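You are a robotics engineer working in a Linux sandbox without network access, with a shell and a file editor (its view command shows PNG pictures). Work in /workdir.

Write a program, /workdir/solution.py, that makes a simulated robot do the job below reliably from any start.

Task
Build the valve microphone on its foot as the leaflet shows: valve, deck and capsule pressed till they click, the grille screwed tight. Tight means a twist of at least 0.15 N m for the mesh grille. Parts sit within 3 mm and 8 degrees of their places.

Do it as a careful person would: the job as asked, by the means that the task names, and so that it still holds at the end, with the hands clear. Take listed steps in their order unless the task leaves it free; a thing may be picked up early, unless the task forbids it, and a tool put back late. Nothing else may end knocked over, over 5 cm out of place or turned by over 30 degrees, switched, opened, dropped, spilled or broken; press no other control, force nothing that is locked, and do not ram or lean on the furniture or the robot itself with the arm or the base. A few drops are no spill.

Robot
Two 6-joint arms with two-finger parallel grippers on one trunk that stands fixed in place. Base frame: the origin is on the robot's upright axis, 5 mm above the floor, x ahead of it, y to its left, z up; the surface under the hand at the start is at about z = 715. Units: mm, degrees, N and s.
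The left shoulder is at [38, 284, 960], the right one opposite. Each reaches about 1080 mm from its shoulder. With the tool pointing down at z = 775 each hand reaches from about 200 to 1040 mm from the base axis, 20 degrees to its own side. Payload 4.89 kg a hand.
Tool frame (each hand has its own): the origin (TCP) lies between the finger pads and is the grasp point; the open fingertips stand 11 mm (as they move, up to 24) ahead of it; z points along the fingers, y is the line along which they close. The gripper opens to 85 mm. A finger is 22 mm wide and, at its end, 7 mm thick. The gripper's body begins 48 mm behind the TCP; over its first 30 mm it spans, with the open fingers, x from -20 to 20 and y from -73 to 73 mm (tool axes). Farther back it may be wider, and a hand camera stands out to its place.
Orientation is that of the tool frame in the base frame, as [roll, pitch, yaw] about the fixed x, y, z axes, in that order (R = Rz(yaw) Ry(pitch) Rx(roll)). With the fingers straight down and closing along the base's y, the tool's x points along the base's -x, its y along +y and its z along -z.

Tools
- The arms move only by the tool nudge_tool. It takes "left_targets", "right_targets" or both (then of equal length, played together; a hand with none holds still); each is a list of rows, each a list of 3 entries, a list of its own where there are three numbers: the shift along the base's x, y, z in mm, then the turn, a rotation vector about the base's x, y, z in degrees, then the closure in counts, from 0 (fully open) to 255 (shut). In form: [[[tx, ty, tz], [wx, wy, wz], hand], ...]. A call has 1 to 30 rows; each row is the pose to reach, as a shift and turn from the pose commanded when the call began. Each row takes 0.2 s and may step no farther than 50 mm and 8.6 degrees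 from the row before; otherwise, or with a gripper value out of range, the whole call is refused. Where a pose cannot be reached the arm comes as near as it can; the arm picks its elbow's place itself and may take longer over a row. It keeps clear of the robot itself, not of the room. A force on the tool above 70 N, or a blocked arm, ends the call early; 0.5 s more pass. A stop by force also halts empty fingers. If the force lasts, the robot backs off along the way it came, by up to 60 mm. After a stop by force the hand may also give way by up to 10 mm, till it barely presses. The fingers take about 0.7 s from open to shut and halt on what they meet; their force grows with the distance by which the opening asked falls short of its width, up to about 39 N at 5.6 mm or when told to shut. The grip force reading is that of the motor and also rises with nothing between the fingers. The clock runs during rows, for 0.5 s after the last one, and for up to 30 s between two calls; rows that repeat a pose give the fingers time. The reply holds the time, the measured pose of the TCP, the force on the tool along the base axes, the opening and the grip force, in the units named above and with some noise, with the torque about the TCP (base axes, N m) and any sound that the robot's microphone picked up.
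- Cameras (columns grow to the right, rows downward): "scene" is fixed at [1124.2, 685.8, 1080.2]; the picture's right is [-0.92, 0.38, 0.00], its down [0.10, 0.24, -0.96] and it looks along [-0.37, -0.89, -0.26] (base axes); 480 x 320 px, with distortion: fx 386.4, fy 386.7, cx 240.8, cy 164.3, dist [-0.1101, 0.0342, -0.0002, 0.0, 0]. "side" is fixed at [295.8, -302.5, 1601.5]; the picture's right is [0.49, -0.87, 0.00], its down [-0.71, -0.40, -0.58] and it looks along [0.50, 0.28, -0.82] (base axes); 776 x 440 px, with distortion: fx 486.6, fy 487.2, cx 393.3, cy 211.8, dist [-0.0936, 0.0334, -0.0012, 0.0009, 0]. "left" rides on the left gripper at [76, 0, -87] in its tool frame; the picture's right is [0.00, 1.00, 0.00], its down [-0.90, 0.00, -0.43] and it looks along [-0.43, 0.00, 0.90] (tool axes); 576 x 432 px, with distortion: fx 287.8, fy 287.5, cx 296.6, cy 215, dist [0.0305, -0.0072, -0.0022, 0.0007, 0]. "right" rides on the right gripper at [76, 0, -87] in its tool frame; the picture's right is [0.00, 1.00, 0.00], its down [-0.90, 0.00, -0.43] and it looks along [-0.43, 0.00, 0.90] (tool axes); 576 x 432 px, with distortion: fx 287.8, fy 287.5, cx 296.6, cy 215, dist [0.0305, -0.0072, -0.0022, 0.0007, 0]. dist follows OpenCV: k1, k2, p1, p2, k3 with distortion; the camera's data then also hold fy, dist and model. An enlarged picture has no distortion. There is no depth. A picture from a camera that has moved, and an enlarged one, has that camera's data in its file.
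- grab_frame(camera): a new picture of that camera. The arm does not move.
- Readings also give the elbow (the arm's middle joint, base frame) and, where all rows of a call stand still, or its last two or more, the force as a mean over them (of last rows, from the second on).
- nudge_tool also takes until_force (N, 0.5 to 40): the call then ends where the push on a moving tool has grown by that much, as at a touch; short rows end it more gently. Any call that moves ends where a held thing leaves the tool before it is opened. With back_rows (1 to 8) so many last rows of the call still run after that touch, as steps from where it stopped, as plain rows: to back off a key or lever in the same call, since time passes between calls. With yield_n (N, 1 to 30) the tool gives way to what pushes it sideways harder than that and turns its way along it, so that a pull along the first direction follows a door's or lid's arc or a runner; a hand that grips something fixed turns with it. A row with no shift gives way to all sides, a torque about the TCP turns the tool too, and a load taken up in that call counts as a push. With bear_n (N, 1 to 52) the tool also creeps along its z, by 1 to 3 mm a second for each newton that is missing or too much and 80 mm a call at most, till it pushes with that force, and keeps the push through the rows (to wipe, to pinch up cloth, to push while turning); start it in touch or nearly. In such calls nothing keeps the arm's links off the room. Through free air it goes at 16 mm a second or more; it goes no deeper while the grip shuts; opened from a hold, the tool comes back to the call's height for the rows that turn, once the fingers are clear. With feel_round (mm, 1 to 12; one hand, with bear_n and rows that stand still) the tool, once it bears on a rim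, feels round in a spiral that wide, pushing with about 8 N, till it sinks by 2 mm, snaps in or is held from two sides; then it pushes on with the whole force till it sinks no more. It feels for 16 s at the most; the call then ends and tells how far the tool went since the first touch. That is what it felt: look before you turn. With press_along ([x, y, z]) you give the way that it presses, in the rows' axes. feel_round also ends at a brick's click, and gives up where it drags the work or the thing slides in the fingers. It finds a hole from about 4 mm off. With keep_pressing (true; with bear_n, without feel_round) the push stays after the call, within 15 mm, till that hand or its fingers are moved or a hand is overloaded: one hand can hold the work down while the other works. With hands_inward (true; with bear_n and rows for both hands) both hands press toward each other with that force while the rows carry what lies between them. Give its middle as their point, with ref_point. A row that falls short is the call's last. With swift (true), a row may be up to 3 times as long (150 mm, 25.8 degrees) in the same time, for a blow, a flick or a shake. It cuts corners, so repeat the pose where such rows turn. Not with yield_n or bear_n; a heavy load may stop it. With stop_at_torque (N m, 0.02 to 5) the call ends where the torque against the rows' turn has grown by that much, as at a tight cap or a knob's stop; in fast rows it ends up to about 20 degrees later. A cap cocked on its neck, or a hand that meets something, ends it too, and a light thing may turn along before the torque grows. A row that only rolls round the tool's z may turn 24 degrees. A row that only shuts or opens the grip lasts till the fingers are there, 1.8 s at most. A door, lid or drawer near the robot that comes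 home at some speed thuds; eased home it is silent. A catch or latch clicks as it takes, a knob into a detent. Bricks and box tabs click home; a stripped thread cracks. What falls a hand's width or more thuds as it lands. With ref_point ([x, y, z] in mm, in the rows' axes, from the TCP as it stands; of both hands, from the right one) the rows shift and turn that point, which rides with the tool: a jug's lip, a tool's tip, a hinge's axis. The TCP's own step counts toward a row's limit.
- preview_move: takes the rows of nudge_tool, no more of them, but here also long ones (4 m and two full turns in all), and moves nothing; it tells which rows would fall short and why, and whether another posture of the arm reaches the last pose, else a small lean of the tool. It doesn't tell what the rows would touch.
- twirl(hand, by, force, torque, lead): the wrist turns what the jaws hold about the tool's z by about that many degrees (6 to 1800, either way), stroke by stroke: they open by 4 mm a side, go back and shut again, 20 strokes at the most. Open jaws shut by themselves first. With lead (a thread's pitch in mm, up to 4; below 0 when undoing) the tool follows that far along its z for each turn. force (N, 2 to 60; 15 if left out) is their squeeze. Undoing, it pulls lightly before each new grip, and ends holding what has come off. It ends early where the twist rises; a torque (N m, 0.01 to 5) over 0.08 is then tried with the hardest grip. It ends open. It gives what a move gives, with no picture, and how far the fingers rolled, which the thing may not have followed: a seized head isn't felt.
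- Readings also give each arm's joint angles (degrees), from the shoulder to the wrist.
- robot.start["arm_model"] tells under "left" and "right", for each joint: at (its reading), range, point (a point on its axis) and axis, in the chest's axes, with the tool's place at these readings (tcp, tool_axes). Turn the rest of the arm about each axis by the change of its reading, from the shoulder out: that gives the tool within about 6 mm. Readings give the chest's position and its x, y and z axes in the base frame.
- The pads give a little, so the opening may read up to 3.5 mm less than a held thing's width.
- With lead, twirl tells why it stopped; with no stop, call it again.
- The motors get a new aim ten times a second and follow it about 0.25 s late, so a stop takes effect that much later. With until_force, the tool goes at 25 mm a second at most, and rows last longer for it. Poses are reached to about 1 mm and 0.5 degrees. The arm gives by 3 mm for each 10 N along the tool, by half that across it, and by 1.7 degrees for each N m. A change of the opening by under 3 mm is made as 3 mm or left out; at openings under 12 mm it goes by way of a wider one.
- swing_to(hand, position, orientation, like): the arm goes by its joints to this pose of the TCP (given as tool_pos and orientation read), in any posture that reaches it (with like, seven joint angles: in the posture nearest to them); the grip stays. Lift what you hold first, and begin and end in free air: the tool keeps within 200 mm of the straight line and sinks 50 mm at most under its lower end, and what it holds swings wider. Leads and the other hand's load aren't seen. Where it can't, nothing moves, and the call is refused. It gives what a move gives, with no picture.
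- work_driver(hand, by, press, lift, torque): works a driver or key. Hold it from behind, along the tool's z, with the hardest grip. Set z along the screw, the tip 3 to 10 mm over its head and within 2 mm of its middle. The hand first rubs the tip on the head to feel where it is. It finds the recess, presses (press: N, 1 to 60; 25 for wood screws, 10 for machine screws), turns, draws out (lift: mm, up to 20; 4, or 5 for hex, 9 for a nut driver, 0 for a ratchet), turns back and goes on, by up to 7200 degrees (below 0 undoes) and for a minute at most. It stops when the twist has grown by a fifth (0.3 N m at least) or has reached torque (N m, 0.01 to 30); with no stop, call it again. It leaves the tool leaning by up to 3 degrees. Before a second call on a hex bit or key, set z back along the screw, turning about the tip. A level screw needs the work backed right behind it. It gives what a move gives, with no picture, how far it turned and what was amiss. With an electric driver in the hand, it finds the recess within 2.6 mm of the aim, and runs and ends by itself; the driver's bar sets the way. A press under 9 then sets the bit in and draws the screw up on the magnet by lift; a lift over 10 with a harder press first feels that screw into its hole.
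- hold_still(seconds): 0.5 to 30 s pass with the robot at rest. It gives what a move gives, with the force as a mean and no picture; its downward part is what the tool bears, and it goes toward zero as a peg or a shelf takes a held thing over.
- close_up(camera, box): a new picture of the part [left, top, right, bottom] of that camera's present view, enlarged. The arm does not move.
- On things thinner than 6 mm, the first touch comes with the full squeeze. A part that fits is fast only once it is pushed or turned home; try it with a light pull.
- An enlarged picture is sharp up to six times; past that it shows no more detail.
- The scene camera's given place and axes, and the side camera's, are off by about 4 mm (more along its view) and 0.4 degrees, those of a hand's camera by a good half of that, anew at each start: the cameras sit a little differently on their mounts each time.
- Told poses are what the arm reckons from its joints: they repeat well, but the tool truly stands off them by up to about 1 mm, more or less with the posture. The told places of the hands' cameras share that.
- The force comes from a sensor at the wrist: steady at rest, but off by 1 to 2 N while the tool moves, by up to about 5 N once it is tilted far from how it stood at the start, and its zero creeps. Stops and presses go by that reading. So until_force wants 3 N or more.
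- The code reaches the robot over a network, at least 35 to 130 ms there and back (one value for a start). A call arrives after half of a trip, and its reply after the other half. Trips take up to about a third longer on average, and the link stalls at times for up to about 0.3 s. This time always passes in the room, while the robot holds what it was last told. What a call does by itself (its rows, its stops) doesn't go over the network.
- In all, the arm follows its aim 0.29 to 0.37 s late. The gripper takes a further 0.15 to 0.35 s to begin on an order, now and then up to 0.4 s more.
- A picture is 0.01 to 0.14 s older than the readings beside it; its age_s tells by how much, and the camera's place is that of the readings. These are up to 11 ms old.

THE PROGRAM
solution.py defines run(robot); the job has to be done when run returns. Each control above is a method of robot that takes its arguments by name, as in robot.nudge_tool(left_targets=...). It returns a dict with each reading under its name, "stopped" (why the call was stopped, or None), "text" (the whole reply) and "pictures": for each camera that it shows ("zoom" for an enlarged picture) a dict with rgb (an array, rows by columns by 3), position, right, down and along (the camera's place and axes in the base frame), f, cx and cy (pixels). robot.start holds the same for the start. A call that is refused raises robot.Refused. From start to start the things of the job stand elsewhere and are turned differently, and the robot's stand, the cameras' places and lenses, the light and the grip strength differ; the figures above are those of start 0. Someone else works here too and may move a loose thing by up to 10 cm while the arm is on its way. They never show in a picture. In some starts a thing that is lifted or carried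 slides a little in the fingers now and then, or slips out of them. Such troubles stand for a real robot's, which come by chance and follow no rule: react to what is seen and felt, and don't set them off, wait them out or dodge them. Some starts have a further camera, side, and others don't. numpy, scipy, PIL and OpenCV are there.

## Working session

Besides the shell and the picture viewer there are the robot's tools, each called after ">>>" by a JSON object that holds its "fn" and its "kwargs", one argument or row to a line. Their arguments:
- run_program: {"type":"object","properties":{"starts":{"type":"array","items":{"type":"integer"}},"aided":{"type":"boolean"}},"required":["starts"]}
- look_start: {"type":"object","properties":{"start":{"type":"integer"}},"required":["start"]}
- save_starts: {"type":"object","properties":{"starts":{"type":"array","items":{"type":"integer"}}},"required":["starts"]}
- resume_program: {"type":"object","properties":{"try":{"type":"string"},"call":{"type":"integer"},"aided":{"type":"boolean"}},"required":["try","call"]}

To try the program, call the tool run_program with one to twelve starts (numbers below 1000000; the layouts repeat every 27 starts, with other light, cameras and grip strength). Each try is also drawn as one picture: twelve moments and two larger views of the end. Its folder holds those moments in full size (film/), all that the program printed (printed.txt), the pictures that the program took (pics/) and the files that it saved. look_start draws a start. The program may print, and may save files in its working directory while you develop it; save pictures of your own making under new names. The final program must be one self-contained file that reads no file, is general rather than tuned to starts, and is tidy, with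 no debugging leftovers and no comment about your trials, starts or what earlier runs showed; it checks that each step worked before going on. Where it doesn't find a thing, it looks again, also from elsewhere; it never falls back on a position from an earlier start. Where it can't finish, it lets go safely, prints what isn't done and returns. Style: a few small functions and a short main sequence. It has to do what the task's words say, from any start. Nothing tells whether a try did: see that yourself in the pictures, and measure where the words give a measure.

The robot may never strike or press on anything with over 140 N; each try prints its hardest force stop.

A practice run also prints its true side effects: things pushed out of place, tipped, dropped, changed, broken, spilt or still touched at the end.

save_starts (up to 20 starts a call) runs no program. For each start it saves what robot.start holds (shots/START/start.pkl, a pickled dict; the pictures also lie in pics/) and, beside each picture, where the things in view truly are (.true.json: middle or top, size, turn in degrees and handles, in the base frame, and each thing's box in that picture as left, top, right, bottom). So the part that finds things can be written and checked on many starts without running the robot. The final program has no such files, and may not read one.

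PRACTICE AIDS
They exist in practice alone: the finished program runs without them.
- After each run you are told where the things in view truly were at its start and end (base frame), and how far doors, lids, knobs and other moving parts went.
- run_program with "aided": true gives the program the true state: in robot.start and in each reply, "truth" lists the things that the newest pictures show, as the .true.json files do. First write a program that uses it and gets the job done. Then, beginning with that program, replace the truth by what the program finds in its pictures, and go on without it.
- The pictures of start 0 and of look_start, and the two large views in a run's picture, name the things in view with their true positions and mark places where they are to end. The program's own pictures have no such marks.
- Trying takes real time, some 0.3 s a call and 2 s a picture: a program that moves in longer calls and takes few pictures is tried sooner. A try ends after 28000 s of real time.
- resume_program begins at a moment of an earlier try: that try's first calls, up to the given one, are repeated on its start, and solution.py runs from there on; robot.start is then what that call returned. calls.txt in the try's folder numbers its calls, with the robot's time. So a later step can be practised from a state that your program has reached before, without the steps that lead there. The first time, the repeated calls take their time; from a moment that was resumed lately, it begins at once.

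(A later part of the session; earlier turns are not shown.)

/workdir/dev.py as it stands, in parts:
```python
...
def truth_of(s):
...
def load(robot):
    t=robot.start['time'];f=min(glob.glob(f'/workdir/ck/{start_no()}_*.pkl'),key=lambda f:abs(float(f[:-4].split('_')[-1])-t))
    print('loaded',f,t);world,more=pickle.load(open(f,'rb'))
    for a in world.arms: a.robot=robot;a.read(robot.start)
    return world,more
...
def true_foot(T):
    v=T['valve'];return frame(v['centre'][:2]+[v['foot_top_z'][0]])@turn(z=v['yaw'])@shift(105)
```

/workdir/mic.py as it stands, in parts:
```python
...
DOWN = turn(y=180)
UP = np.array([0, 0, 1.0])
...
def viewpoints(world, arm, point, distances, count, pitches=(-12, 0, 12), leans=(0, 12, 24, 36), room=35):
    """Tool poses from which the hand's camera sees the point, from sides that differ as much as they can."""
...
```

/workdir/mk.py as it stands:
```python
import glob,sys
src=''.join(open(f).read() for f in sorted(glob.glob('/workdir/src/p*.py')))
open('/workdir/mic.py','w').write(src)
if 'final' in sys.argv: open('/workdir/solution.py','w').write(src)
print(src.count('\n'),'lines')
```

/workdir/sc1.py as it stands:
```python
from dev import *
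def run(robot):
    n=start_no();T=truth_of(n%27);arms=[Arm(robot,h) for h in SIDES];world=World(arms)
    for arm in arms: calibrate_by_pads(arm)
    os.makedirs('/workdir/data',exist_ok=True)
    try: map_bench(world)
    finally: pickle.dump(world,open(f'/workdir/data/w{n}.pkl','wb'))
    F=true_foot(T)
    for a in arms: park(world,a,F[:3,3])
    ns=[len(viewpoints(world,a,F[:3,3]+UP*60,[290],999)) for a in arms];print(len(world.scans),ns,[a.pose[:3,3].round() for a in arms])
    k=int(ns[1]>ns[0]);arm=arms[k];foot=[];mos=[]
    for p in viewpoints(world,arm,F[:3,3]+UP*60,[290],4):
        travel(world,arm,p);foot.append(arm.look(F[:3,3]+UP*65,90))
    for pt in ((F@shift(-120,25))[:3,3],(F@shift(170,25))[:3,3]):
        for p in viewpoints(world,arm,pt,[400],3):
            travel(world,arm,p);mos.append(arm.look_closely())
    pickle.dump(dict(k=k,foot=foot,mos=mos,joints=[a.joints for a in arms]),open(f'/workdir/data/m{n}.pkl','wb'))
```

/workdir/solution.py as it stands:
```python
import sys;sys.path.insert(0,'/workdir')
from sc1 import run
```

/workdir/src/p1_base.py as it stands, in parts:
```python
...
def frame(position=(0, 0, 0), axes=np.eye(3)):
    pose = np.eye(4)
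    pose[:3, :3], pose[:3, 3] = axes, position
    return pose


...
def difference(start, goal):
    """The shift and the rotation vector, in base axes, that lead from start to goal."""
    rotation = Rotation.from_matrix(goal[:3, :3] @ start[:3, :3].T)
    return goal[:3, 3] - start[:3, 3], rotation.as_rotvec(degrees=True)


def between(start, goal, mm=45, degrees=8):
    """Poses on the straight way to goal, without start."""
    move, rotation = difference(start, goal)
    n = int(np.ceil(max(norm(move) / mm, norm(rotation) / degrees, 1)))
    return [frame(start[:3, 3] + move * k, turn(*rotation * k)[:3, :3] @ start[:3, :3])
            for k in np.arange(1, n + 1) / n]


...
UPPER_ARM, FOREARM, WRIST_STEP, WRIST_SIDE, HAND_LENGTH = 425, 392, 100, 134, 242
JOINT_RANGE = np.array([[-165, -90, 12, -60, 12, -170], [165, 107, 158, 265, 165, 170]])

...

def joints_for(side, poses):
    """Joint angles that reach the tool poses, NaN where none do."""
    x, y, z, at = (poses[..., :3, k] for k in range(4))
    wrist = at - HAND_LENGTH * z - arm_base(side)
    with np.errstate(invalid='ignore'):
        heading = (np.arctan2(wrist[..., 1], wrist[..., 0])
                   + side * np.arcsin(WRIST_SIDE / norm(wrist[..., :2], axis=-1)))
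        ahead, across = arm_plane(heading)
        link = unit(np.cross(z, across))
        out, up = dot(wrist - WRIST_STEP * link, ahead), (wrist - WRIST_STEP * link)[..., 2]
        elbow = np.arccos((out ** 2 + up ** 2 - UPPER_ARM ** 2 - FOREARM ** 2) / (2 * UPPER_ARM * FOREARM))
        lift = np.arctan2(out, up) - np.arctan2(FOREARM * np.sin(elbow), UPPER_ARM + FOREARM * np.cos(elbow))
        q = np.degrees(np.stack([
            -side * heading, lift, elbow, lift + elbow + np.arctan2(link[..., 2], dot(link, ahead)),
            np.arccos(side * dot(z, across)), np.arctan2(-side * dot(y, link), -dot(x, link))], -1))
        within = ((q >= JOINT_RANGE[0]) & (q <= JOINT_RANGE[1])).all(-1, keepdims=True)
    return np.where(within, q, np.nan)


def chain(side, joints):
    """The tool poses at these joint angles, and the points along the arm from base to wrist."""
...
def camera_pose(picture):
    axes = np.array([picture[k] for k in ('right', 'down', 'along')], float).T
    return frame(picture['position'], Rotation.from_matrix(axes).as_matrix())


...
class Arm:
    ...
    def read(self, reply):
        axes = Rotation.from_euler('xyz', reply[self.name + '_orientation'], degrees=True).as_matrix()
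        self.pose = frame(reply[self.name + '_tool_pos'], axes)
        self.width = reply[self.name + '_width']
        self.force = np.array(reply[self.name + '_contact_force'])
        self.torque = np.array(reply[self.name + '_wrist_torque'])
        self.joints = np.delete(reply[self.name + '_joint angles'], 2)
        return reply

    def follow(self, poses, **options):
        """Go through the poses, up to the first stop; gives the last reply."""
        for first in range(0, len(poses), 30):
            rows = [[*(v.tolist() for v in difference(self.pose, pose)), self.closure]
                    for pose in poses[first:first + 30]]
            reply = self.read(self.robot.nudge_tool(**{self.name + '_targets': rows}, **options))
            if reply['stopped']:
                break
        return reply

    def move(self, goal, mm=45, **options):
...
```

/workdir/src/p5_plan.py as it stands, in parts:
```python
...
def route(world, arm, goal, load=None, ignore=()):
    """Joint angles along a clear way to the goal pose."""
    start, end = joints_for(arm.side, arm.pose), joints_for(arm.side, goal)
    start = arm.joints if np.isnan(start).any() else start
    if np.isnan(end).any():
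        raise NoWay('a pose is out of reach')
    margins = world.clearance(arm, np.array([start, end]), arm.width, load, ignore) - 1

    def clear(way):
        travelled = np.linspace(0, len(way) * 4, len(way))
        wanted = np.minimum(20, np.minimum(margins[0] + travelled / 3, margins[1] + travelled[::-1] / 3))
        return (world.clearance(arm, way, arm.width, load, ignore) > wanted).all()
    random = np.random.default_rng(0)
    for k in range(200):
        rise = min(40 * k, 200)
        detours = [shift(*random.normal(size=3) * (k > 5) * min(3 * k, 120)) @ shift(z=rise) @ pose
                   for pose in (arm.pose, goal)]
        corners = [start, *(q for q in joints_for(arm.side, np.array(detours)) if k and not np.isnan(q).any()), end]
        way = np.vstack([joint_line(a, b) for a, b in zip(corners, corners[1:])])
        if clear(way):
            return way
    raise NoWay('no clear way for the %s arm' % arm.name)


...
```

View /workdir/v/a.png

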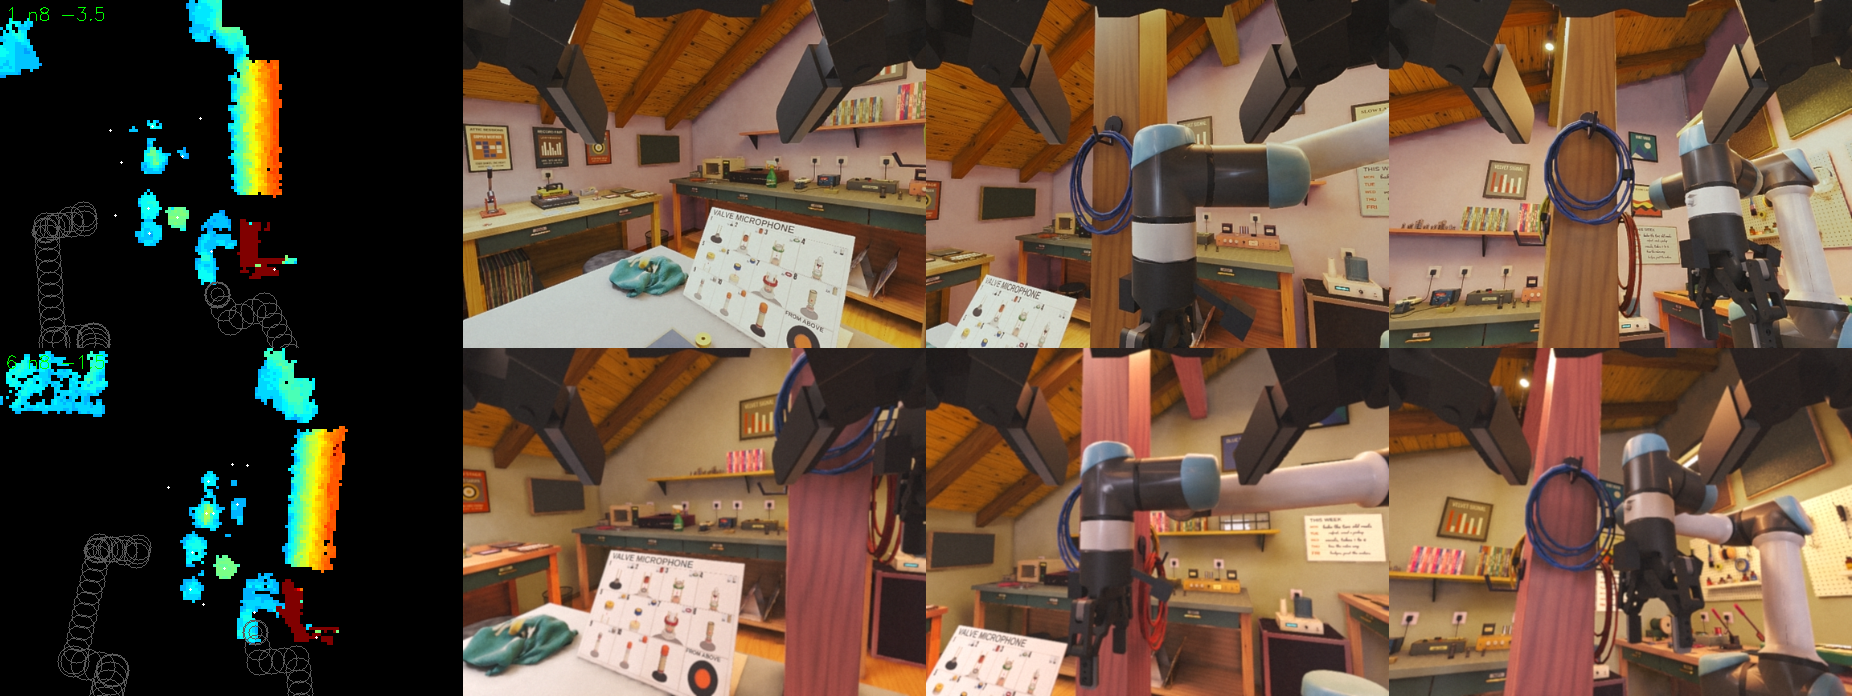

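```bash
cd /workdir && python3 - <<'E'
from dev import *
w=pickle.load(open('data/w1.pkl','rb'));T=truth_of(1);F=true_foot(T);arm=w.arms[0];w.arms[1].joints=joints_for(-1,frame((280,-400,1200))@DOWN)
V=viewpoints(w,arm,F[:3,3]+UP*60,[290],4)
for p in V: print(joints_for(1,p),p[:3,3],p[:3,2])
for f in sorted(glob.glob('runs/021_start1/pics/*.json'))[-4:]:
    if 'true' in f: continue
    j=json.load(open(f));P=camera_pose(j)@inv(arm.told_eye);print(f,P[:3,3],P[:3,2],joints_for(1,P))
E
grep -c close_up runs/021_start1/calls.txt; tail -12 runs/021_start1/calls.txt
```

```text
[14.03 51.48 36.59 88.07 90.   -0.97] [827.23  90.16 995.88] [ 0. -0. -1.]
[   8.61   63.52   13.01   69.35   99.63 -127.  ] [855.53 123.09 991.52] [-0.15 -0.15 -0.98]
[ 16.02  50.4   39.12  90.9   85.69 151.44] [821.22  80.91 995.44] [ 0.04  0.07 -1.  ]
[   9.58   24.6   105.28  165.13   97.9  -107.91] [720.13 138.95 956.94] [ 0.54 -0.23 -0.81]
runs/021_start1/pics/070_zoom.json [ 515.15  107.71 1185.83] [-0.26 -0.96 -0.09] [  -6.09   13.27   86.97   23.72  158.26 -167.53]
runs/021_start1/pics/072_zoom.json [ 540.74   78.64 1130.75] [-0.26 -0.96 -0.09] [  -2.7    18.28   88.78   33.93  161.63 -164.12]
runs/021_start1/pics/079_zoom.json [827.46  90.08 995.39] [-0.01  0.   -1.  ] [14.   51.98 35.61 87.12 90.11 -1.44]
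runs/021_start1/pics/081_zoom.json [855.89 124.12 991.73] [-0.15 -0.15 -0.98] [nan nan nan nan nan nan]
30
59 52.9 s close_up
60 54.8 s nudge_tool
61 54.8 s close_up
62 55.9 s nudge_tool
63 56.0 s close_up
64 57.5 s nudge_tool
65 62.1 s nudge_tool
66 66.5 s nudge_tool
67 71.6 s nudge_tool
68 71.7 s close_up
69 75.8 s nudge_tool
70 75.8 s close_up
```

```bash
cd /workdir && cat > dbg1.py <<'E'
from dev import *
def run(robot):
    w=pickle.load(open('/workdir/data/w1.pkl','rb'));a=w.arms[0];a.robot=robot
    r=a.read(robot.hold_still(seconds=.5));print(r['left_joint angles'],a.pose,chain(1,a.joints)[0])
E
echo "import sys;sys.path.insert(0,'/workdir')
from dbg1 import run" > solution.py
```

```text
(no output)
```

>>> {"fn": "resume_program", "kwargs": {
  "try": "runs/021_start1",
  "call": 70
}}

```text
start 1: the program ran to its end; ended at 77 s after 1 calls; force stops 0; side effects: none; picture: runs/022_start1/film.png
truly, at the start (base frame, mm): transformer can middle [813.0, 197.0, 737.0], turned -19.0 degrees; round circuit card middle [833.0, -6.0, 745.0], turned 118.0 degrees; trim ring middle [636.0, 220.0, 731.0], turned -92.0 degrees; body tube middle [629.0, 13.0, 779.0], turned -67.0 degrees; foam windscreen middle [574.0, 105.0, 752.0], turned 130.0 degrees; miniature valve middle [933.0, 96.0, 761.0], turned -178.0 degrees; capsule deck middle [958.0, -65.0, 735.0], turned 86.0 degrees; microphone capsule middle [919.0, 235.0, 736.0], turned 61.0 degrees; mesh grille middle [659.0, 107.0, 763.0], turned -98.0 degrees; coiled lead middle [454.0, -313.0, 1136.0], turned -88.0 degrees; yellow duster middle [514.0, -102.0, 744.0], its own corners [[421.0, -106.0, 727.0], [525.0, -87.0, 727.0], [613.0, -164.0, 727.0], [436.0, -170.0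, 727.0]], 30% lying open
truly, at the end (base frame, mm): transformer can middle [813.0, 197.0, 737.0], turned -19.0 degrees; round circuit card middle [833.0, -6.0, 745.0], turned 118.0 degrees; trim ring middle [636.0, 220.0, 731.0], turned -92.0 degrees; body tube middle [629.0, 13.0, 779.0], turned -67.0 degrees; foam windscreen middle [574.0, 105.0, 752.0], turned 130.0 degrees; miniature valve middle [933.0, 96.0, 761.0], turned -178.0 degrees; capsule deck middle [958.0, -65.0, 735.0], turned 86.0 degrees; microphone capsule middle [919.0, 235.0, 736.0], turned 61.0 degrees; mesh grille middle [659.0, 107.0, 763.0], turned -98.0 degrees; coiled lead middle [454.0, -313.0, 1136.0], turned -88.0 degrees; microphone foot middle [827.0, 92.0, 804.0], turned -178.0 degrees; microphone job board middle [828.0, 68.0, 732.0], turned -178.0 degrees; capsule holder middle [938.0, -1.0, 744.0], turned -178.0 degrees; microphone leaflet middle [930.0, -258.0, 859.0], turned -179.0 degrees
[8.5, 63.5, 0.0, 12.9, 69.2, 80.0, -126.8] [[  0.69   0.71  -0.15 855.6 ]
 [  0.69  -0.7   -0.15 123.8 ]
 [ -0.21   0.    -0.98 991.8 ]
 [  0.     0.     0.     1.  ]] [[  0.72   0.69  -0.1  867.98]
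 [  0.69  -0.7    0.19 206.25]
 [  0.06  -0.2   -0.98 992.83]
 [  0.     0.     0.     1.  ]]
```

```bash
cd /workdir && python3 - <<'E'
p='/workdir/src/p1_base.py';s=open(p).read()
s=s.replace("[[-165, -90, 12, -60, 12, -170], [165, 107, 158, 265, 165, 170]]","[[-160, -85, 20, -55, 25, -166], [160, 105, 156, 260, 155, 166]]")
s=s.replace('''def joints_for(side, poses):''','''def joints_for(side, poses, leeway=0):''')
s=s.replace("(q >= JOINT_RANGE[0]) & (q <= JOINT_RANGE[1])","(q >= JOINT_RANGE[0] - leeway) & (q <= JOINT_RANGE[1] + leeway)")
s=s.replace('''        self.joints = np.delete(reply[self.name + '_joint angles'], 2)
        return reply
''','''        return reply

    @property
    def joints(self):
        return joints_for(self.side, self.pose, leeway=30)
''')
s=s.replace('''        for first in range(0, len(poses), 30):
            rows = [[*(v.tolist() for v in difference(self.pose, pose)), self.closure]
                    for pose in poses[first:first + 30]]
            reply = self.read(self.robot.nudge_tool(**{self.name + '_targets': rows}, **options))
            if reply['stopped']:
                break
        return reply
''','''        while True:
            poses = between(self.pose, poses[0], 49, degrees) + list(poses[1:])
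            rows = [[*(v.tolist() for v in difference(self.pose, pose)), self.closure] for pose in poses[:30]]
            reply, poses = self.read(self.robot.nudge_tool(**{self.name + '_targets': rows}, **options)), poses[30:]
            if reply['stopped'] or not poses:
                return reply
''').replace("def follow(self, poses, **options)","def follow(self, poses, degrees=8.5, **options)")
open(p,'w').write(s)
p='/workdir/src/p5_plan.py';s=open(p).read()
s=s.replace('''    start, end = joints_for(arm.side, arm.pose), joints_for(arm.side, goal)
    start = arm.joints if np.isnan(start).any() else start
''','''    start, end = arm.joints, joints_for(arm.side, goal, leeway=4)
''')
open(p,'w').write(s)
E
python3 mk.py; echo "import sys;sys.path.insert(0,'/workdir')
from sc1 import run" > solution.py
```

```text
802 lines
```

>>> {"fn": "run_program", "kwargs": {
  "starts": [0,1,2,3,4,5,8,9,10,11,16]
}}

```text
start 0: the program ran to its end; ended at 117 s after 124 calls; force stops 0; side effects: none; picture: runs/023_start0/film.png
truly, at the start (base frame, mm): transformer can middle [974.0, 111.0, 727.0], turned -136.0 degrees; round circuit card middle [714.0, 28.0, 723.0], turned -38.0 degrees; trim ring middle [582.0, -246.0, 721.0], turned 54.0 degrees; body tube middle [667.0, -282.0, 760.0], turned 162.0 degrees; foam windscreen middle [829.0, -211.0, 755.0], turned -53.0 degrees; miniature valve middle [884.0, 16.0, 751.0], turned -134.0 degrees; capsule deck middle [877.0, 109.0, 736.0], turned 45.0 degrees; microphone capsule middle [996.0, 10.0, 737.0], turned 98.0 degrees; mesh grille middle [641.0, -57.0, 747.0], turned 158.0 degrees; coiled lead middle [828.0, -610.0, 1125.0], turned -44.0 degrees; yellow duster middle [724.0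, -417.0, 733.0], its own corners [[660.0, -485.0, 716.0], [721.0, -399.0, 716.0], [838.0, -393.0, 716.0], [715.0, -520.0, 716.0]], 30% lying open; microphone foot middle [813.0, -59.0, 799.0], turned -134.0 degrees
truly, at the end (base frame, mm): transformer can middle [974.0, 111.0, 727.0], turned -136.0 degrees; round circuit card middle [714.0, 28.0, 723.0], turned -38.0 degrees; trim ring middle [582.0, -246.0, 721.0], turned 54.0 degrees; body tube middle [667.0, -282.0, 760.0], turned 162.0 degrees; foam windscreen middle [829.0, -211.0, 755.0], turned -53.0 degrees; miniature valve middle [884.0, 16.0, 751.0], turned -134.0 degrees; capsule deck middle [877.0, 109.0, 736.0], turned 45.0 degrees; microphone capsule middle [996.0, 10.0, 737.0], turned 98.0 degrees; mesh grille middle [641.0, -57.0, 747.0], turned 158.0 degrees; yellow duster middle [724.0, -417.0, 733.0], its own corners [[660.0, -485.0, 716.0], [721.0, -399.0, 716.0], [838.0, -393.0, 716.0], [715.0, -520.0, 716.0]], 30% lying open; microphone foot middle [813.0, -59.0, 799.0], turned -134.0 degrees; microphone job board middle [831.0, -76.0, 721.0], turned -134.0 degrees; coiled lead middle [828.0, -610.0, 1125.0], turned -44.0 degrees; microphone leaflet middle [1106.0, -273.0, 848.0], turned -137.0 degrees; capsule holder middle [958.0, -53.0, 732.0], turned -134.0 degrees
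8 [125, 159] [array([ 280.,  450., 1200.]), array([ 280., -350., 1199.])]

start 1: the program ran to its end; ended at 130 s after 127 calls; force stops 0; side effects: none; picture: runs/023_start1/film.png
truly, at the start (base frame, mm): transformer can middle [813.0, 197.0, 737.0], turned -19.0 degrees; round circuit card middle [833.0, -6.0, 745.0], turned 118.0 degrees; trim ring middle [636.0, 220.0, 731.0], turned -92.0 degrees; body tube middle [629.0, 13.0, 779.0], turned -67.0 degrees; foam windscreen middle [574.0, 105.0, 752.0], turned 130.0 degrees; miniature valve middle [933.0, 96.0, 761.0], turned -178.0 degrees; capsule deck middle [958.0, -65.0, 735.0], turned 86.0 degrees; microphone capsule middle [919.0, 235.0, 736.0], turned 61.0 degrees; mesh grille middle [659.0, 107.0, 763.0], turned -98.0 degrees; coiled lead middle [454.0, -313.0, 1136.0], turned -88.0 degrees; yellow duster middle [514.0, -102.0, 744.0], its own corners [[421.0, -106.0, 727.0], [525.0, -87.0, 727.0], [613.0, -164.0, 727.0], [436.0, -170.0, 727.0]], 30% lying open
truly, at the end (base frame, mm): transformer can middle [813.0, 197.0, 737.0], turned -19.0 degrees; round circuit card middle [833.0, -6.0, 745.0], turned 118.0 degrees; trim ring middle [636.0, 220.0, 731.0], turned -92.0 degrees; body tube middle [629.0, 13.0, 779.0], turned -67.0 degrees; foam windscreen middle [574.0, 105.0, 752.0], turned 130.0 degrees; miniature valve middle [933.0, 96.0, 761.0], turned -178.0 degrees; capsule deck middle [958.0, -65.0, 735.0], turned 86.0 degrees; microphone capsule middle [919.0, 235.0, 736.0], turned 61.0 degrees; mesh grille middle [659.0, 107.0, 763.0], turned -98.0 degrees; coiled lead middle [454.0, -313.0, 1136.0], turned -88.0 degrees; microphone foot middle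 [827.0, 92.0, 804.0], turned -178.0 degrees; microphone job board middle [828.0, 68.0, 732.0], turned -178.0 degrees; capsule holder middle [938.0, -1.0, 744.0], turned -178.0 degrees; yellow duster middle [514.0, -102.0, 744.0], its own corners [[421.0, -106.0, 727.0], [525.0, -87.0, 727.0], [613.0, -164.0, 727.0], [436.0, -170.0, 727.0]], 30% lying open
8 [158, 0] [array([ 280.,  450., 1199.]), array([ 280., -400., 1201.])]

start 2: the program ran to its end; ended at 122 s after 125 calls; force stops 0; side effects: none; picture: runs/023_start2/film.png
truly, at the start (base frame, mm): transformer can middle [950.0, 403.0, 727.0], turned 88.0 degrees; round circuit card middle [825.0, 444.0, 731.0], turned 58.0 degrees; trim ring middle [659.0, 118.0, 733.0], turned 88.0 degrees; body tube middle [797.0, -22.0, 757.0], turned -81.0 degrees; foam windscreen middle [869.0, 133.0, 754.0], turned -94.0 degrees; miniature valve middle [773.0, 329.0, 750.0], turned -94.0 degrees; capsule deck middle [636.0, 278.0, 725.0], turned -41.0 degrees; microphone capsule middle [954.0, 306.0, 726.0], turned -149.0 degrees; mesh grille middle [713.0, -22.0, 741.0], turned -88.0 degrees; microphone foot middle [767.0, 225.0, 792.0], turned -94.0 degrees; capsule holder middle [876.0, 323.0, 734.0], turned -94.0 degrees; microphone job board middle [792.0, 223.0, 723.0], turned -94.0 degrees
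truly, at the end (base frame, mm): transformer can middle [950.0, 403.0, 727.0], turned 88.0 degrees; round circuit card middle [825.0, 444.0, 731.0], turned 58.0 degrees; trim ring middle [659.0, 118.0, 733.0], turned 88.0 degrees; body tube middle [797.0, -22.0, 757.0], turned -81.0 degrees; foam windscreen middle [869.0, 133.0, 754.0], turned -94.0 degrees; miniature valve middle [773.0, 329.0, 750.0], turned -94.0 degrees; capsule deck middle [636.0, 278.0, 725.0], turned -41.0 degrees; microphone capsule middle [954.0, 306.0, 726.0], turned -149.0 degrees; mesh grille middle [713.0, -22.0, 741.0], turned -88.0 degrees; microphone foot middle [767.0, 225.0, 792.0], turned -94.0 degrees; yellow duster middle [928.0, -107.0, 734.0], its own corners [[923.0, -201.0, 718.0], [915.0, -95.0, 718.0], [1001.0, -15.0, 718.0], [988.0, -192.0, 718.0]], 30% lying open; microphone job board middle [792.0, 223.0, 723.0], turned -94.0 degrees; coiled lead middle [1132.0, -189.0, 1127.0], turned -4.0 degrees; capsule holder middle [876.0, 323.0, 734.0], turned -94.0 degrees
8 [170, 96] [array([ 280.,  450., 1200.]), array([ 400., -450., 1199.])]

start 3: the program ran to its end; ended at 129 s after 124 calls; force stops 0; side effects: none; picture: runs/023_start3/film.png
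truly, at the start (base frame, mm): transformer can middle [679.0, -178.0, 737.0], turned -49.0 degrees; round circuit card middle [740.0, 140.0, 738.0], turned 80.0 degrees; trim ring middle [591.0, 90.0, 743.0], turned -126.0 degrees; body tube middle [506.0, -44.0, 769.0], turned 90.0 degrees; foam windscreen middle [664.0, -79.0, 764.0], turned 154.0 degrees; miniature valve middle [874.0, 36.0, 761.0], turned -174.0 degrees; capsule deck middle [945.0, 78.0, 747.0], turned 35.0 degrees; microphone capsule middle [888.0, -99.0, 748.0], turned -89.0 degrees; mesh grille middle [509.0, 50.0, 751.0], turned 100.0 degrees; coiled lead middle [423.0, -408.0, 1135.0], turned -84.0 degrees; yellow duster middle [468.0, -193.0, 743.0], its own corners [[375.0, -204.0, 726.0], [477.0, -178.0, 726.0], [571.0, -248.0, 726.0], [394.0, -267.0, 726.0]], 30% lying open; microphone foot middle [766.0, 24.0, 807.0], turned -174.0 degrees
truly, at the end (base frame, mm): transformer can middle [679.0, -178.0, 737.0], turned -49.0 degrees; round circuit card middle [740.0, 140.0, 738.0], turned 80.0 degrees; trim ring middle [591.0, 90.0, 743.0], turned -126.0 degrees; body tube middle [506.0, -44.0, 769.0], turned 90.0 degrees; foam windscreen middle [664.0, -79.0, 764.0], turned 154.0 degrees; miniature valve middle [874.0, 36.0, 761.0], turned -174.0 degrees; capsule deck middle [945.0, 78.0, 747.0], turned 35.0 degrees; microphone capsule middle [888.0, -99.0, 748.0], turned -89.0 degrees; mesh grille middle [509.0, 50.0, 751.0], turned 100.0 degrees; coiled lead middle [423.0, -408.0, 1135.0], turned -84.0 degrees; microphone foot middle [766.0, 24.0, 807.0], turned -174.0 degrees; microphone job board middle [769.0, -2.0, 731.0], turned -174.0 degrees; capsule holder middle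 [885.0, -67.0, 743.0], turned -174.0 degrees; yellow duster middle [468.0, -193.0, 743.0], its own corners [[375.0, -204.0, 726.0], [477.0, -178.0, 726.0], [571.0, -248.0, 726.0], [394.0, -267.0, 726.0]], 30% lying open
8 [161, 0] [array([ 279.,  450., 1200.]), array([ 280., -200., 1199.])]

start 4: the program ran to its end; ended at 126 s after 124 calls; force stops 0; side effects: none; picture: runs/023_start4/film.png
truly, at the start (base frame, mm): transformer can middle [958.0, -489.0, 733.0], turned -7.0 degrees; round circuit card middle [796.0, -172.0, 729.0], turned 115.0 degrees; trim ring middle [684.0, -398.0, 740.0], turned 102.0 degrees; body tube middle [548.0, -258.0, 765.0], turned -103.0 degrees; foam windscreen middle [639.0, -167.0, 749.0], turned 94.0 degrees; miniature valve middle [915.0, -320.0, 757.0], turned 174.0 degrees; capsule deck middle [1023.0, -261.0, 744.0], turned 25.0 degrees; microphone capsule middle [989.0, -411.0, 744.0], turned -7.0 degrees; mesh grille middle [613.0, -351.0, 760.0], turned 111.0 degrees; coiled lead middle [376.0, -654.0, 1132.0], turned -96.0 degrees; yellow duster middle [466.0, -454.0, 740.0], its own corners [[373.0, -445.0, 723.0], [479.0, -441.0, 723.0], [555.0, -530.0, 723.0], [379.0, -510.0, 723.0]], 30% lying open
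truly, at the end (base frame, mm): transformer can middle [958.0, -489.0, 733.0], turned -7.0 degrees; round circuit card middle [796.0, -172.0, 729.0], turned 115.0 degrees; trim ring middle [684.0, -398.0, 740.0], turned 102.0 degrees; body tube middle [548.0, -258.0, 765.0], turned -103.0 degrees; foam windscreen middle [639.0, -167.0, 749.0], turned 94.0 degrees; miniature valve middle [915.0, -320.0, 757.0], turned 174.0 degrees; capsule deck middle [1023.0, -261.0, 744.0], turned 25.0 degrees; microphone capsule middle [989.0, -411.0, 744.0], turned -7.0 degrees; mesh grille middle [613.0, -351.0, 760.0], turned 111.0 degrees; yellow duster middle [466.0, -454.0, 740.0], its own corners [[373.0, -445.0, 723.0], [479.0, -441.0, 723.0], [555.0, -530.0, 723.0], [379.0, -510.0, 723.0]], 30% lying open; coiled lead middle [376.0, -654.0, 1132.0], turned -96.0 degrees; microphone foot middle [804.0, -308.0, 803.0], turned 174.0 degrees; microphone job board middle [802.0, -332.0, 728.0], turned 174.0 degrees; microphone leaflet middle [817.0, -660.0, 855.0], turned 173.0 degrees
8 [0, 122] [array([ 280.,  450., 1200.]), array([ 281.,  -50., 1200.])]

start 5: the program ran to its end; ended at 116 s after 125 calls; force stops 0; side effects: none; picture: runs/023_start5/film.png
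truly, at the start (base frame, mm): transformer can middle [925.0, 124.0, 736.0], turned -77.0 degrees; round circuit card middle [1081.0, 325.0, 728.0], turned -33.0 degrees; trim ring middle [660.0, 278.0, 718.0], turned 33.0 degrees; body tube middle [783.0, 117.0, 765.0], turned -102.0 degrees; foam windscreen middle [876.0, 98.0, 750.0], turned -136.0 degrees; miniature valve middle [940.0, 305.0, 747.0], turned -136.0 degrees; capsule deck middle [821.0, 336.0, 729.0], turned -111.0 degrees; microphone capsule middle [1020.0, 452.0, 723.0], turned -102.0 degrees; mesh grille middle [605.0, 71.0, 738.0], turned 111.0 degrees; yellow duster middle [761.0, -122.0, 731.0], its own corners [[695.0, -188.0, 714.0], [760.0, -104.0, 714.0], [877.0, -102.0, 714.0], [749.0, -225.0, 715.0]], 30% lying open; coiled lead middle [858.0, -320.0, 1124.0], turned -46.0 degrees
truly, at the end (base frame, mm): transformer can middle [925.0, 124.0, 736.0], turned -77.0 degrees; round circuit card middle [1081.0, 325.0, 728.0], turned -33.0 degrees; trim ring middle [660.0, 278.0, 718.0], turned 33.0 degrees; body tube middle [783.0, 117.0, 765.0], turned -102.0 degrees; foam windscreen middle [876.0, 98.0, 750.0], turned -136.0 degrees; miniature valve middle [940.0, 305.0, 747.0], turned -136.0 degrees; capsule deck middle [821.0, 336.0, 729.0], turned -111.0 degrees; microphone capsule middle [1020.0, 452.0, 723.0], turned -102.0 degrees; mesh grille middle [605.0, 71.0, 738.0], turned 111.0 degrees; yellow duster middle [761.0, -122.0, 731.0], its own corners [[695.0, -188.0, 714.0], [760.0, -104.0, 714.0], [877.0, -102.0, 714.0], [749.0, -225.0, 715.0]], 30% lying open; coiled lead middle [858.0, -320.0, 1124.0], turned -46.0 degrees; microphone foot middle [865.0, 231.0, 789.0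], turned -136.0 degrees; microphone job board middle [882.0, 214.0, 719.0], turned -136.0 degrees; capsule holder middle [1009.0, 235.0, 730.0], turned -136.0 degrees; microphone leaflet middle [1155.0, 37.0, 846.0], turned -132.0 degrees
8 [160, 44] [array([ 280.,  100., 1200.]), array([ 281., -449., 1200.])]

start 8: the program ran to its end; ended at 127 s after 126 calls; force stops 0; side effects: none; picture: runs/023_start8/film.png
truly, at the start (base frame, mm): transformer can middle [865.0, -214.0, 725.0], turned -35.0 degrees; round circuit card middle [914.0, 26.0, 733.0], turned -69.0 degrees; trim ring middle [521.0, -26.0, 719.0], turned -4.0 degrees; body tube middle [565.0, -302.0, 736.0], turned 140.0 degrees; foam windscreen middle [669.0, -200.0, 751.0], turned -168.0 degrees; miniature valve middle [807.0, 16.0, 748.0], turned -131.0 degrees; capsule deck middle [968.0, -19.0, 735.0], turned 9.0 degrees; microphone capsule middle [866.0, 144.0, 723.0], turned 89.0 degrees; mesh grille middle [454.0, -116.0, 738.0], turned 112.0 degrees; coiled lead middle [776.0, -618.0, 1124.0], turned -41.0 degrees; yellow duster middle [663.0, -429.0, 732.0], its own corners [[602.0, -501.0, 715.0], [660.0, -411.0, 715.0], [776.0, -400.0, 715.0], [659.0, -533.0, 715.0]], 30% lying open; microphone foot middle [735.0, -67.0, 789.0], turned -131.0 degrees
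truly, at the end (base frame, mm): transformer can middle [865.0, -214.0, 725.0], turned -35.0 degrees; round circuit card middle [914.0, 26.0, 733.0], turned -69.0 degrees; trim ring middle [521.0, -26.0, 719.0], turned -4.0 degrees; body tube middle [565.0, -302.0, 736.0], turned 140.0 degrees; foam windscreen middle [669.0, -200.0, 751.0], turned -168.0 degrees; miniature valve middle [807.0, 16.0, 748.0], turned -131.0 degrees; capsule deck middle [968.0, -19.0, 735.0], turned 9.0 degrees; microphone capsule middle [866.0, 144.0, 723.0], turned 89.0 degrees; mesh grille middle [454.0, -116.0, 738.0], turned 112.0 degrees; yellow duster middle [663.0, -429.0, 732.0], its own corners [[602.0, -501.0, 715.0], [660.0, -411.0, 715.0], [776.0, -400.0, 715.0], [659.0, -533.0, 715.0]], 30% lying open; microphone foot middle [735.0, -67.0, 789.0], turned -131.0 degrees; microphone job board middle [755.0, -84.0, 720.0], turned -131.0 degrees; coiled lead middle [776.0, -618.0, 1124.0], turned -41.0 degrees; microphone leaflet middle [1024.0, -294.0, 847.0], turned -132.0 degrees; capsule holder middle [886.0, -52.0, 731.0], turned -131.0 degrees
8 [160, 172] [array([ 280.,  450., 1201.]), array([ 280., -350., 1200.])]

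start 9: the program ran to its end; ended at 134 s after 126 calls; force stops 0; side effects: none; picture: runs/023_start9/film.png
truly, at the start (base frame, mm): transformer can middle [970.0, -68.0, 733.0], turned -158.0 degrees; round circuit card middle [642.0, -23.0, 717.0], turned -133.0 degrees; trim ring middle [621.0, -397.0, 715.0], turned -156.0 degrees; body tube middle [648.0, -274.0, 761.0], turned 172.0 degrees; foam windscreen middle [755.0, -263.0, 747.0], turned -132.0 degrees; miniature valve middle [806.0, -53.0, 743.0], turned -132.0 degrees; capsule deck middle [834.0, -171.0, 731.0], turned -117.0 degrees; microphone capsule middle [924.0, 6.0, 724.0], turned 138.0 degrees; mesh grille middle [557.0, -132.0, 734.0], turned 24.0 degrees; microphone foot middle [736.0, -131.0, 784.0], turned -132.0 degrees; microphone job board middle [754.0, -148.0, 717.0], turned -132.0 degrees; yellow duster middle [657.0, -491.0, 728.0], its own corners [[596.0, -562.0, 711.0], [654.0, -473.0, 711.0], [771.0, -463.0, 711.0], [652.0, -595.0, 711.0]], 30% lying open; coiled lead middle [768.0, -681.0, 1121.0], turned -42.0 degrees; capsule holder middle [878.0, -117.0, 727.0], turned -132.0 degrees
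truly, at the end (base frame, mm): transformer can middle [970.0, -68.0, 733.0], turned -158.0 degrees; round circuit card middle [642.0, -23.0, 717.0], turned -133.0 degrees; trim ring middle [621.0, -397.0, 715.0], turned -156.0 degrees; body tube middle [648.0, -274.0, 761.0], turned 172.0 degrees; foam windscreen middle [755.0, -263.0, 747.0], turned -132.0 degrees; miniature valve middle [806.0, -53.0, 743.0], turned -132.0 degrees; capsule deck middle [834.0, -171.0, 731.0], turned -117.0 degrees; microphone capsule middle [924.0, 6.0, 724.0], turned 138.0 degrees; mesh grille middle [557.0, -132.0, 734.0], turned 24.0 degrees; yellow duster middle [657.0, -491.0, 728.0], its own corners [[596.0, -562.0, 711.0], [654.0, -473.0, 711.0], [771.0, -463.0, 711.0], [652.0, -595.0, 711.0]], 30% lying open; microphone foot middle [736.0, -131.0, 784.0], turned -132.0 degrees; coiled lead middle [768.0, -681.0, 1121.0], turned -42.0 degrees; microphone job board middle [754.0, -148.0, 717.0], turned -132.0 degrees; capsule holder middle [878.0, -117.0, 727.0], turned -132.0 degrees; microphone leaflet middle [1054.0, -313.0, 843.0], turned -132.0 degrees
8 [141, 172] [array([ 280.,  450., 1200.]), array([ 280., -350., 1200.])]

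start 10: the program ran to its end; ended at 134 s after 126 calls; force stops 0; side effects: none; picture: runs/023_start10/film.png
truly, at the start (base frame, mm): transformer can middle [970.0, -45.0, 724.0], turned 116.0 degrees; round circuit card middle [960.0, 30.0, 720.0], turned -97.0 degrees; trim ring middle [549.0, -179.0, 730.0], turned -148.0 degrees; body tube middle [649.0, -283.0, 768.0], turned 77.0 degrees; foam windscreen middle [763.0, -223.0, 751.0], turned 59.0 degrees; miniature valve middle [798.0, 1.0, 748.0], turned -131.0 degrees; capsule deck middle [778.0, 174.0, 722.0], turned -82.0 degrees; microphone capsule middle [678.0, 26.0, 723.0], turned -105.0 degrees; mesh grille middle [658.0, -182.0, 750.0], turned 29.0 degrees; yellow duster middle [657.0, -441.0, 730.0], its own corners [[597.0, -513.0, 714.0], [654.0, -423.0, 714.0], [771.0, -411.0, 714.0], [654.0, -545.0, 714.0]], 30% lying open; coiled lead middle [771.0, -629.0, 1123.0], turned -41.0 degrees; microphone foot middle [729.0, -79.0, 793.0], turned -131.0 degrees; microphone leaflet middle [1028.0, -286.0, 845.0], turned -127.0 degrees; microphone job board middle [748.0, -96.0, 719.0], turned -131.0 degrees; capsule holder middle [875.0, -65.0, 730.0], turned -131.0 degrees
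truly, at the end (base frame, mm): transformer can middle [970.0, -45.0, 724.0], turned 116.0 degrees; round circuit card middle [960.0, 30.0, 720.0], turned -97.0 degrees; trim ring middle [549.0, -179.0, 730.0], turned -148.0 degrees; body tube middle [649.0, -283.0, 768.0], turned 77.0 degrees; foam windscreen middle [763.0, -223.0, 751.0], turned 59.0 degrees; miniature valve middle [798.0, 1.0, 748.0], turned -131.0 degrees; capsule deck middle [778.0, 174.0, 722.0], turned -82.0 degrees; microphone capsule middle [678.0, 26.0, 723.0], turned -105.0 degrees; mesh grille middle [658.0, -182.0, 750.0], turned 29.0 degrees; yellow duster middle [657.0, -441.0, 730.0], its own corners [[597.0, -513.0, 714.0], [654.0, -423.0, 714.0], [771.0, -411.0, 714.0], [654.0, -545.0, 714.0]], 30% lying open; microphone foot middle [729.0, -79.0, 793.0], turned -131.0 degrees; microphone job board middle [748.0, -96.0, 719.0], turned -131.0 degrees; coiled lead middle [771.0, -629.0, 1123.0], turned -41.0 degrees; microphone leaflet middle [1028.0, -286.0, 845.0], turned -127.0 degrees; capsule holder middle [875.0, -65.0, 730.0], turned -131.0 degrees
8 [159, 173] [array([ 280.,  450., 1200.]), array([ 280., -351., 1199.])]

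start 11: the program ran to its end; ended at 123 s after 122 calls; force stops 0; side effects: none; picture: runs/023_start11/film.png
truly, at the start (base frame, mm): transformer can middle [966.0, -25.0, 741.0], turned -4.0 degrees; round circuit card middle [947.0, -170.0, 748.0], turned 169.0 degrees; trim ring middle [616.0, -25.0, 746.0], turned -130.0 degrees; body tube middle [655.0, -203.0, 785.0], turned -94.0 degrees; foam windscreen middle [582.0, -134.0, 768.0], turned 88.0 degrees; miniature valve middle [861.0, -130.0, 764.0], turned 176.0 degrees; capsule deck middle [731.0, -22.0, 747.0], turned 18.0 degrees; microphone capsule middle [1013.0, -162.0, 740.0], turned -138.0 degrees; mesh grille middle [503.0, -124.0, 756.0], turned -77.0 degrees; yellow duster middle [427.0, -280.0, 747.0], its own corners [[333.0, -274.0, 731.0], [439.0, -266.0, 731.0], [518.0, -353.0, 731.0], [341.0, -339.0, 731.0]], 30% lying open; coiled lead middle [343.0, -483.0, 1140.0], turned -94.0 degrees
truly, at the end (base frame, mm): transformer can middle [966.0, -25.0, 741.0], turned -4.0 degrees; round circuit card middle [947.0, -170.0, 748.0], turned 169.0 degrees; trim ring middle [616.0, -25.0, 746.0], turned -130.0 degrees; body tube middle [655.0, -203.0, 785.0], turned -94.0 degrees; foam windscreen middle [582.0, -134.0, 768.0], turned 88.0 degrees; miniature valve middle [861.0, -130.0, 764.0], turned 176.0 degrees; capsule deck middle [731.0, -22.0, 747.0], turned 18.0 degrees; microphone capsule middle [1013.0, -162.0, 740.0], turned -138.0 degrees; mesh grille middle [503.0, -124.0, 756.0], turned -77.0 degrees; yellow duster middle [427.0, -280.0, 747.0], its own corners [[333.0, -274.0, 731.0], [439.0, -266.0, 731.0], [518.0, -353.0, 731.0], [341.0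, -339.0, 731.0]], 30% lying open; microphone foot middle [759.0, -123.0, 811.0], turned 176.0 degrees; microphone job board middle [758.0, -147.0, 735.0], turned 176.0 degrees; coiled lead middle [343.0, -483.0, 1140.0], turned -94.0 degrees
8 [73, 0] [array([ 280.,  450., 1200.]), array([ 280.,  -49., 1200.])]

start 16: the program ran to its end; ended at 131 s after 125 calls; force stops 0; side effects: none; picture: runs/023_start16/film.png
truly, at the start (base frame, mm): transformer can middle [966.0, -395.0, 751.0], turned -92.0 degrees; round circuit card middle [1040.0, -278.0, 735.0], turned -41.0 degrees; trim ring middle [640.0, -114.0, 733.0], turned 122.0 degrees; body tube middle [546.0, -308.0, 751.0], turned -92.0 degrees; foam windscreen middle [683.0, -360.0, 765.0], turned -173.0 degrees; miniature valve middle [910.0, -257.0, 762.0], turned 177.0 degrees; capsule deck middle [852.0, -129.0, 737.0], turned -121.0 degrees; microphone capsule middle [1043.0, -151.0, 738.0], turned -12.0 degrees; mesh grille middle [572.0, -222.0, 753.0], turned 169.0 degrees; coiled lead middle [397.0, -620.0, 1138.0], turned -93.0 degrees; yellow duster middle [477.0, -415.0, 746.0], its own corners [[383.0, -411.0, 729.0], [489.0, -402.0, 729.0], [569.0, -487.0, 729.0], [392.0, -476.0, 729.0]], 30% lying open
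truly, at the end (base frame, mm): transformer can middle [966.0, -395.0, 751.0], turned -92.0 degrees; round circuit card middle [1040.0, -278.0, 735.0], turned -41.0 degrees; trim ring middle [640.0, -114.0, 733.0], turned 122.0 degrees; body tube middle [546.0, -308.0, 751.0], turned -92.0 degrees; foam windscreen middle [683.0, -360.0, 765.0], turned -173.0 degrees; miniature valve middle [910.0, -257.0, 762.0], turned 177.0 degrees; capsule deck middle [852.0, -129.0, 737.0], turned -121.0 degrees; microphone capsule middle [1043.0, -151.0, 738.0], turned -12.0 degrees; mesh grille middle [572.0, -222.0, 753.0], turned 169.0 degrees; yellow duster middle [477.0, -415.0, 746.0], its own corners [[383.0, -411.0, 729.0], [489.0, -402.0, 729.0], [569.0, -487.0, 729.0], [392.0, -476.0, 729.0]], 30% lying open; coiled lead middle [397.0, -620.0, 1138.0], turned -93.0 degrees; microphone foot middle [807.0, -251.0, 805.0], turned 177.0 degrees; microphone job board middle [806.0, -277.0, 734.0], turned 177.0 degrees; microphone leaflet middle [846.0, -594.0, 861.0], turned 178.0 degrees
8 [53, 132] [array([ 280.,  450., 1200.]), array([ 279., -350., 1200.])]
```

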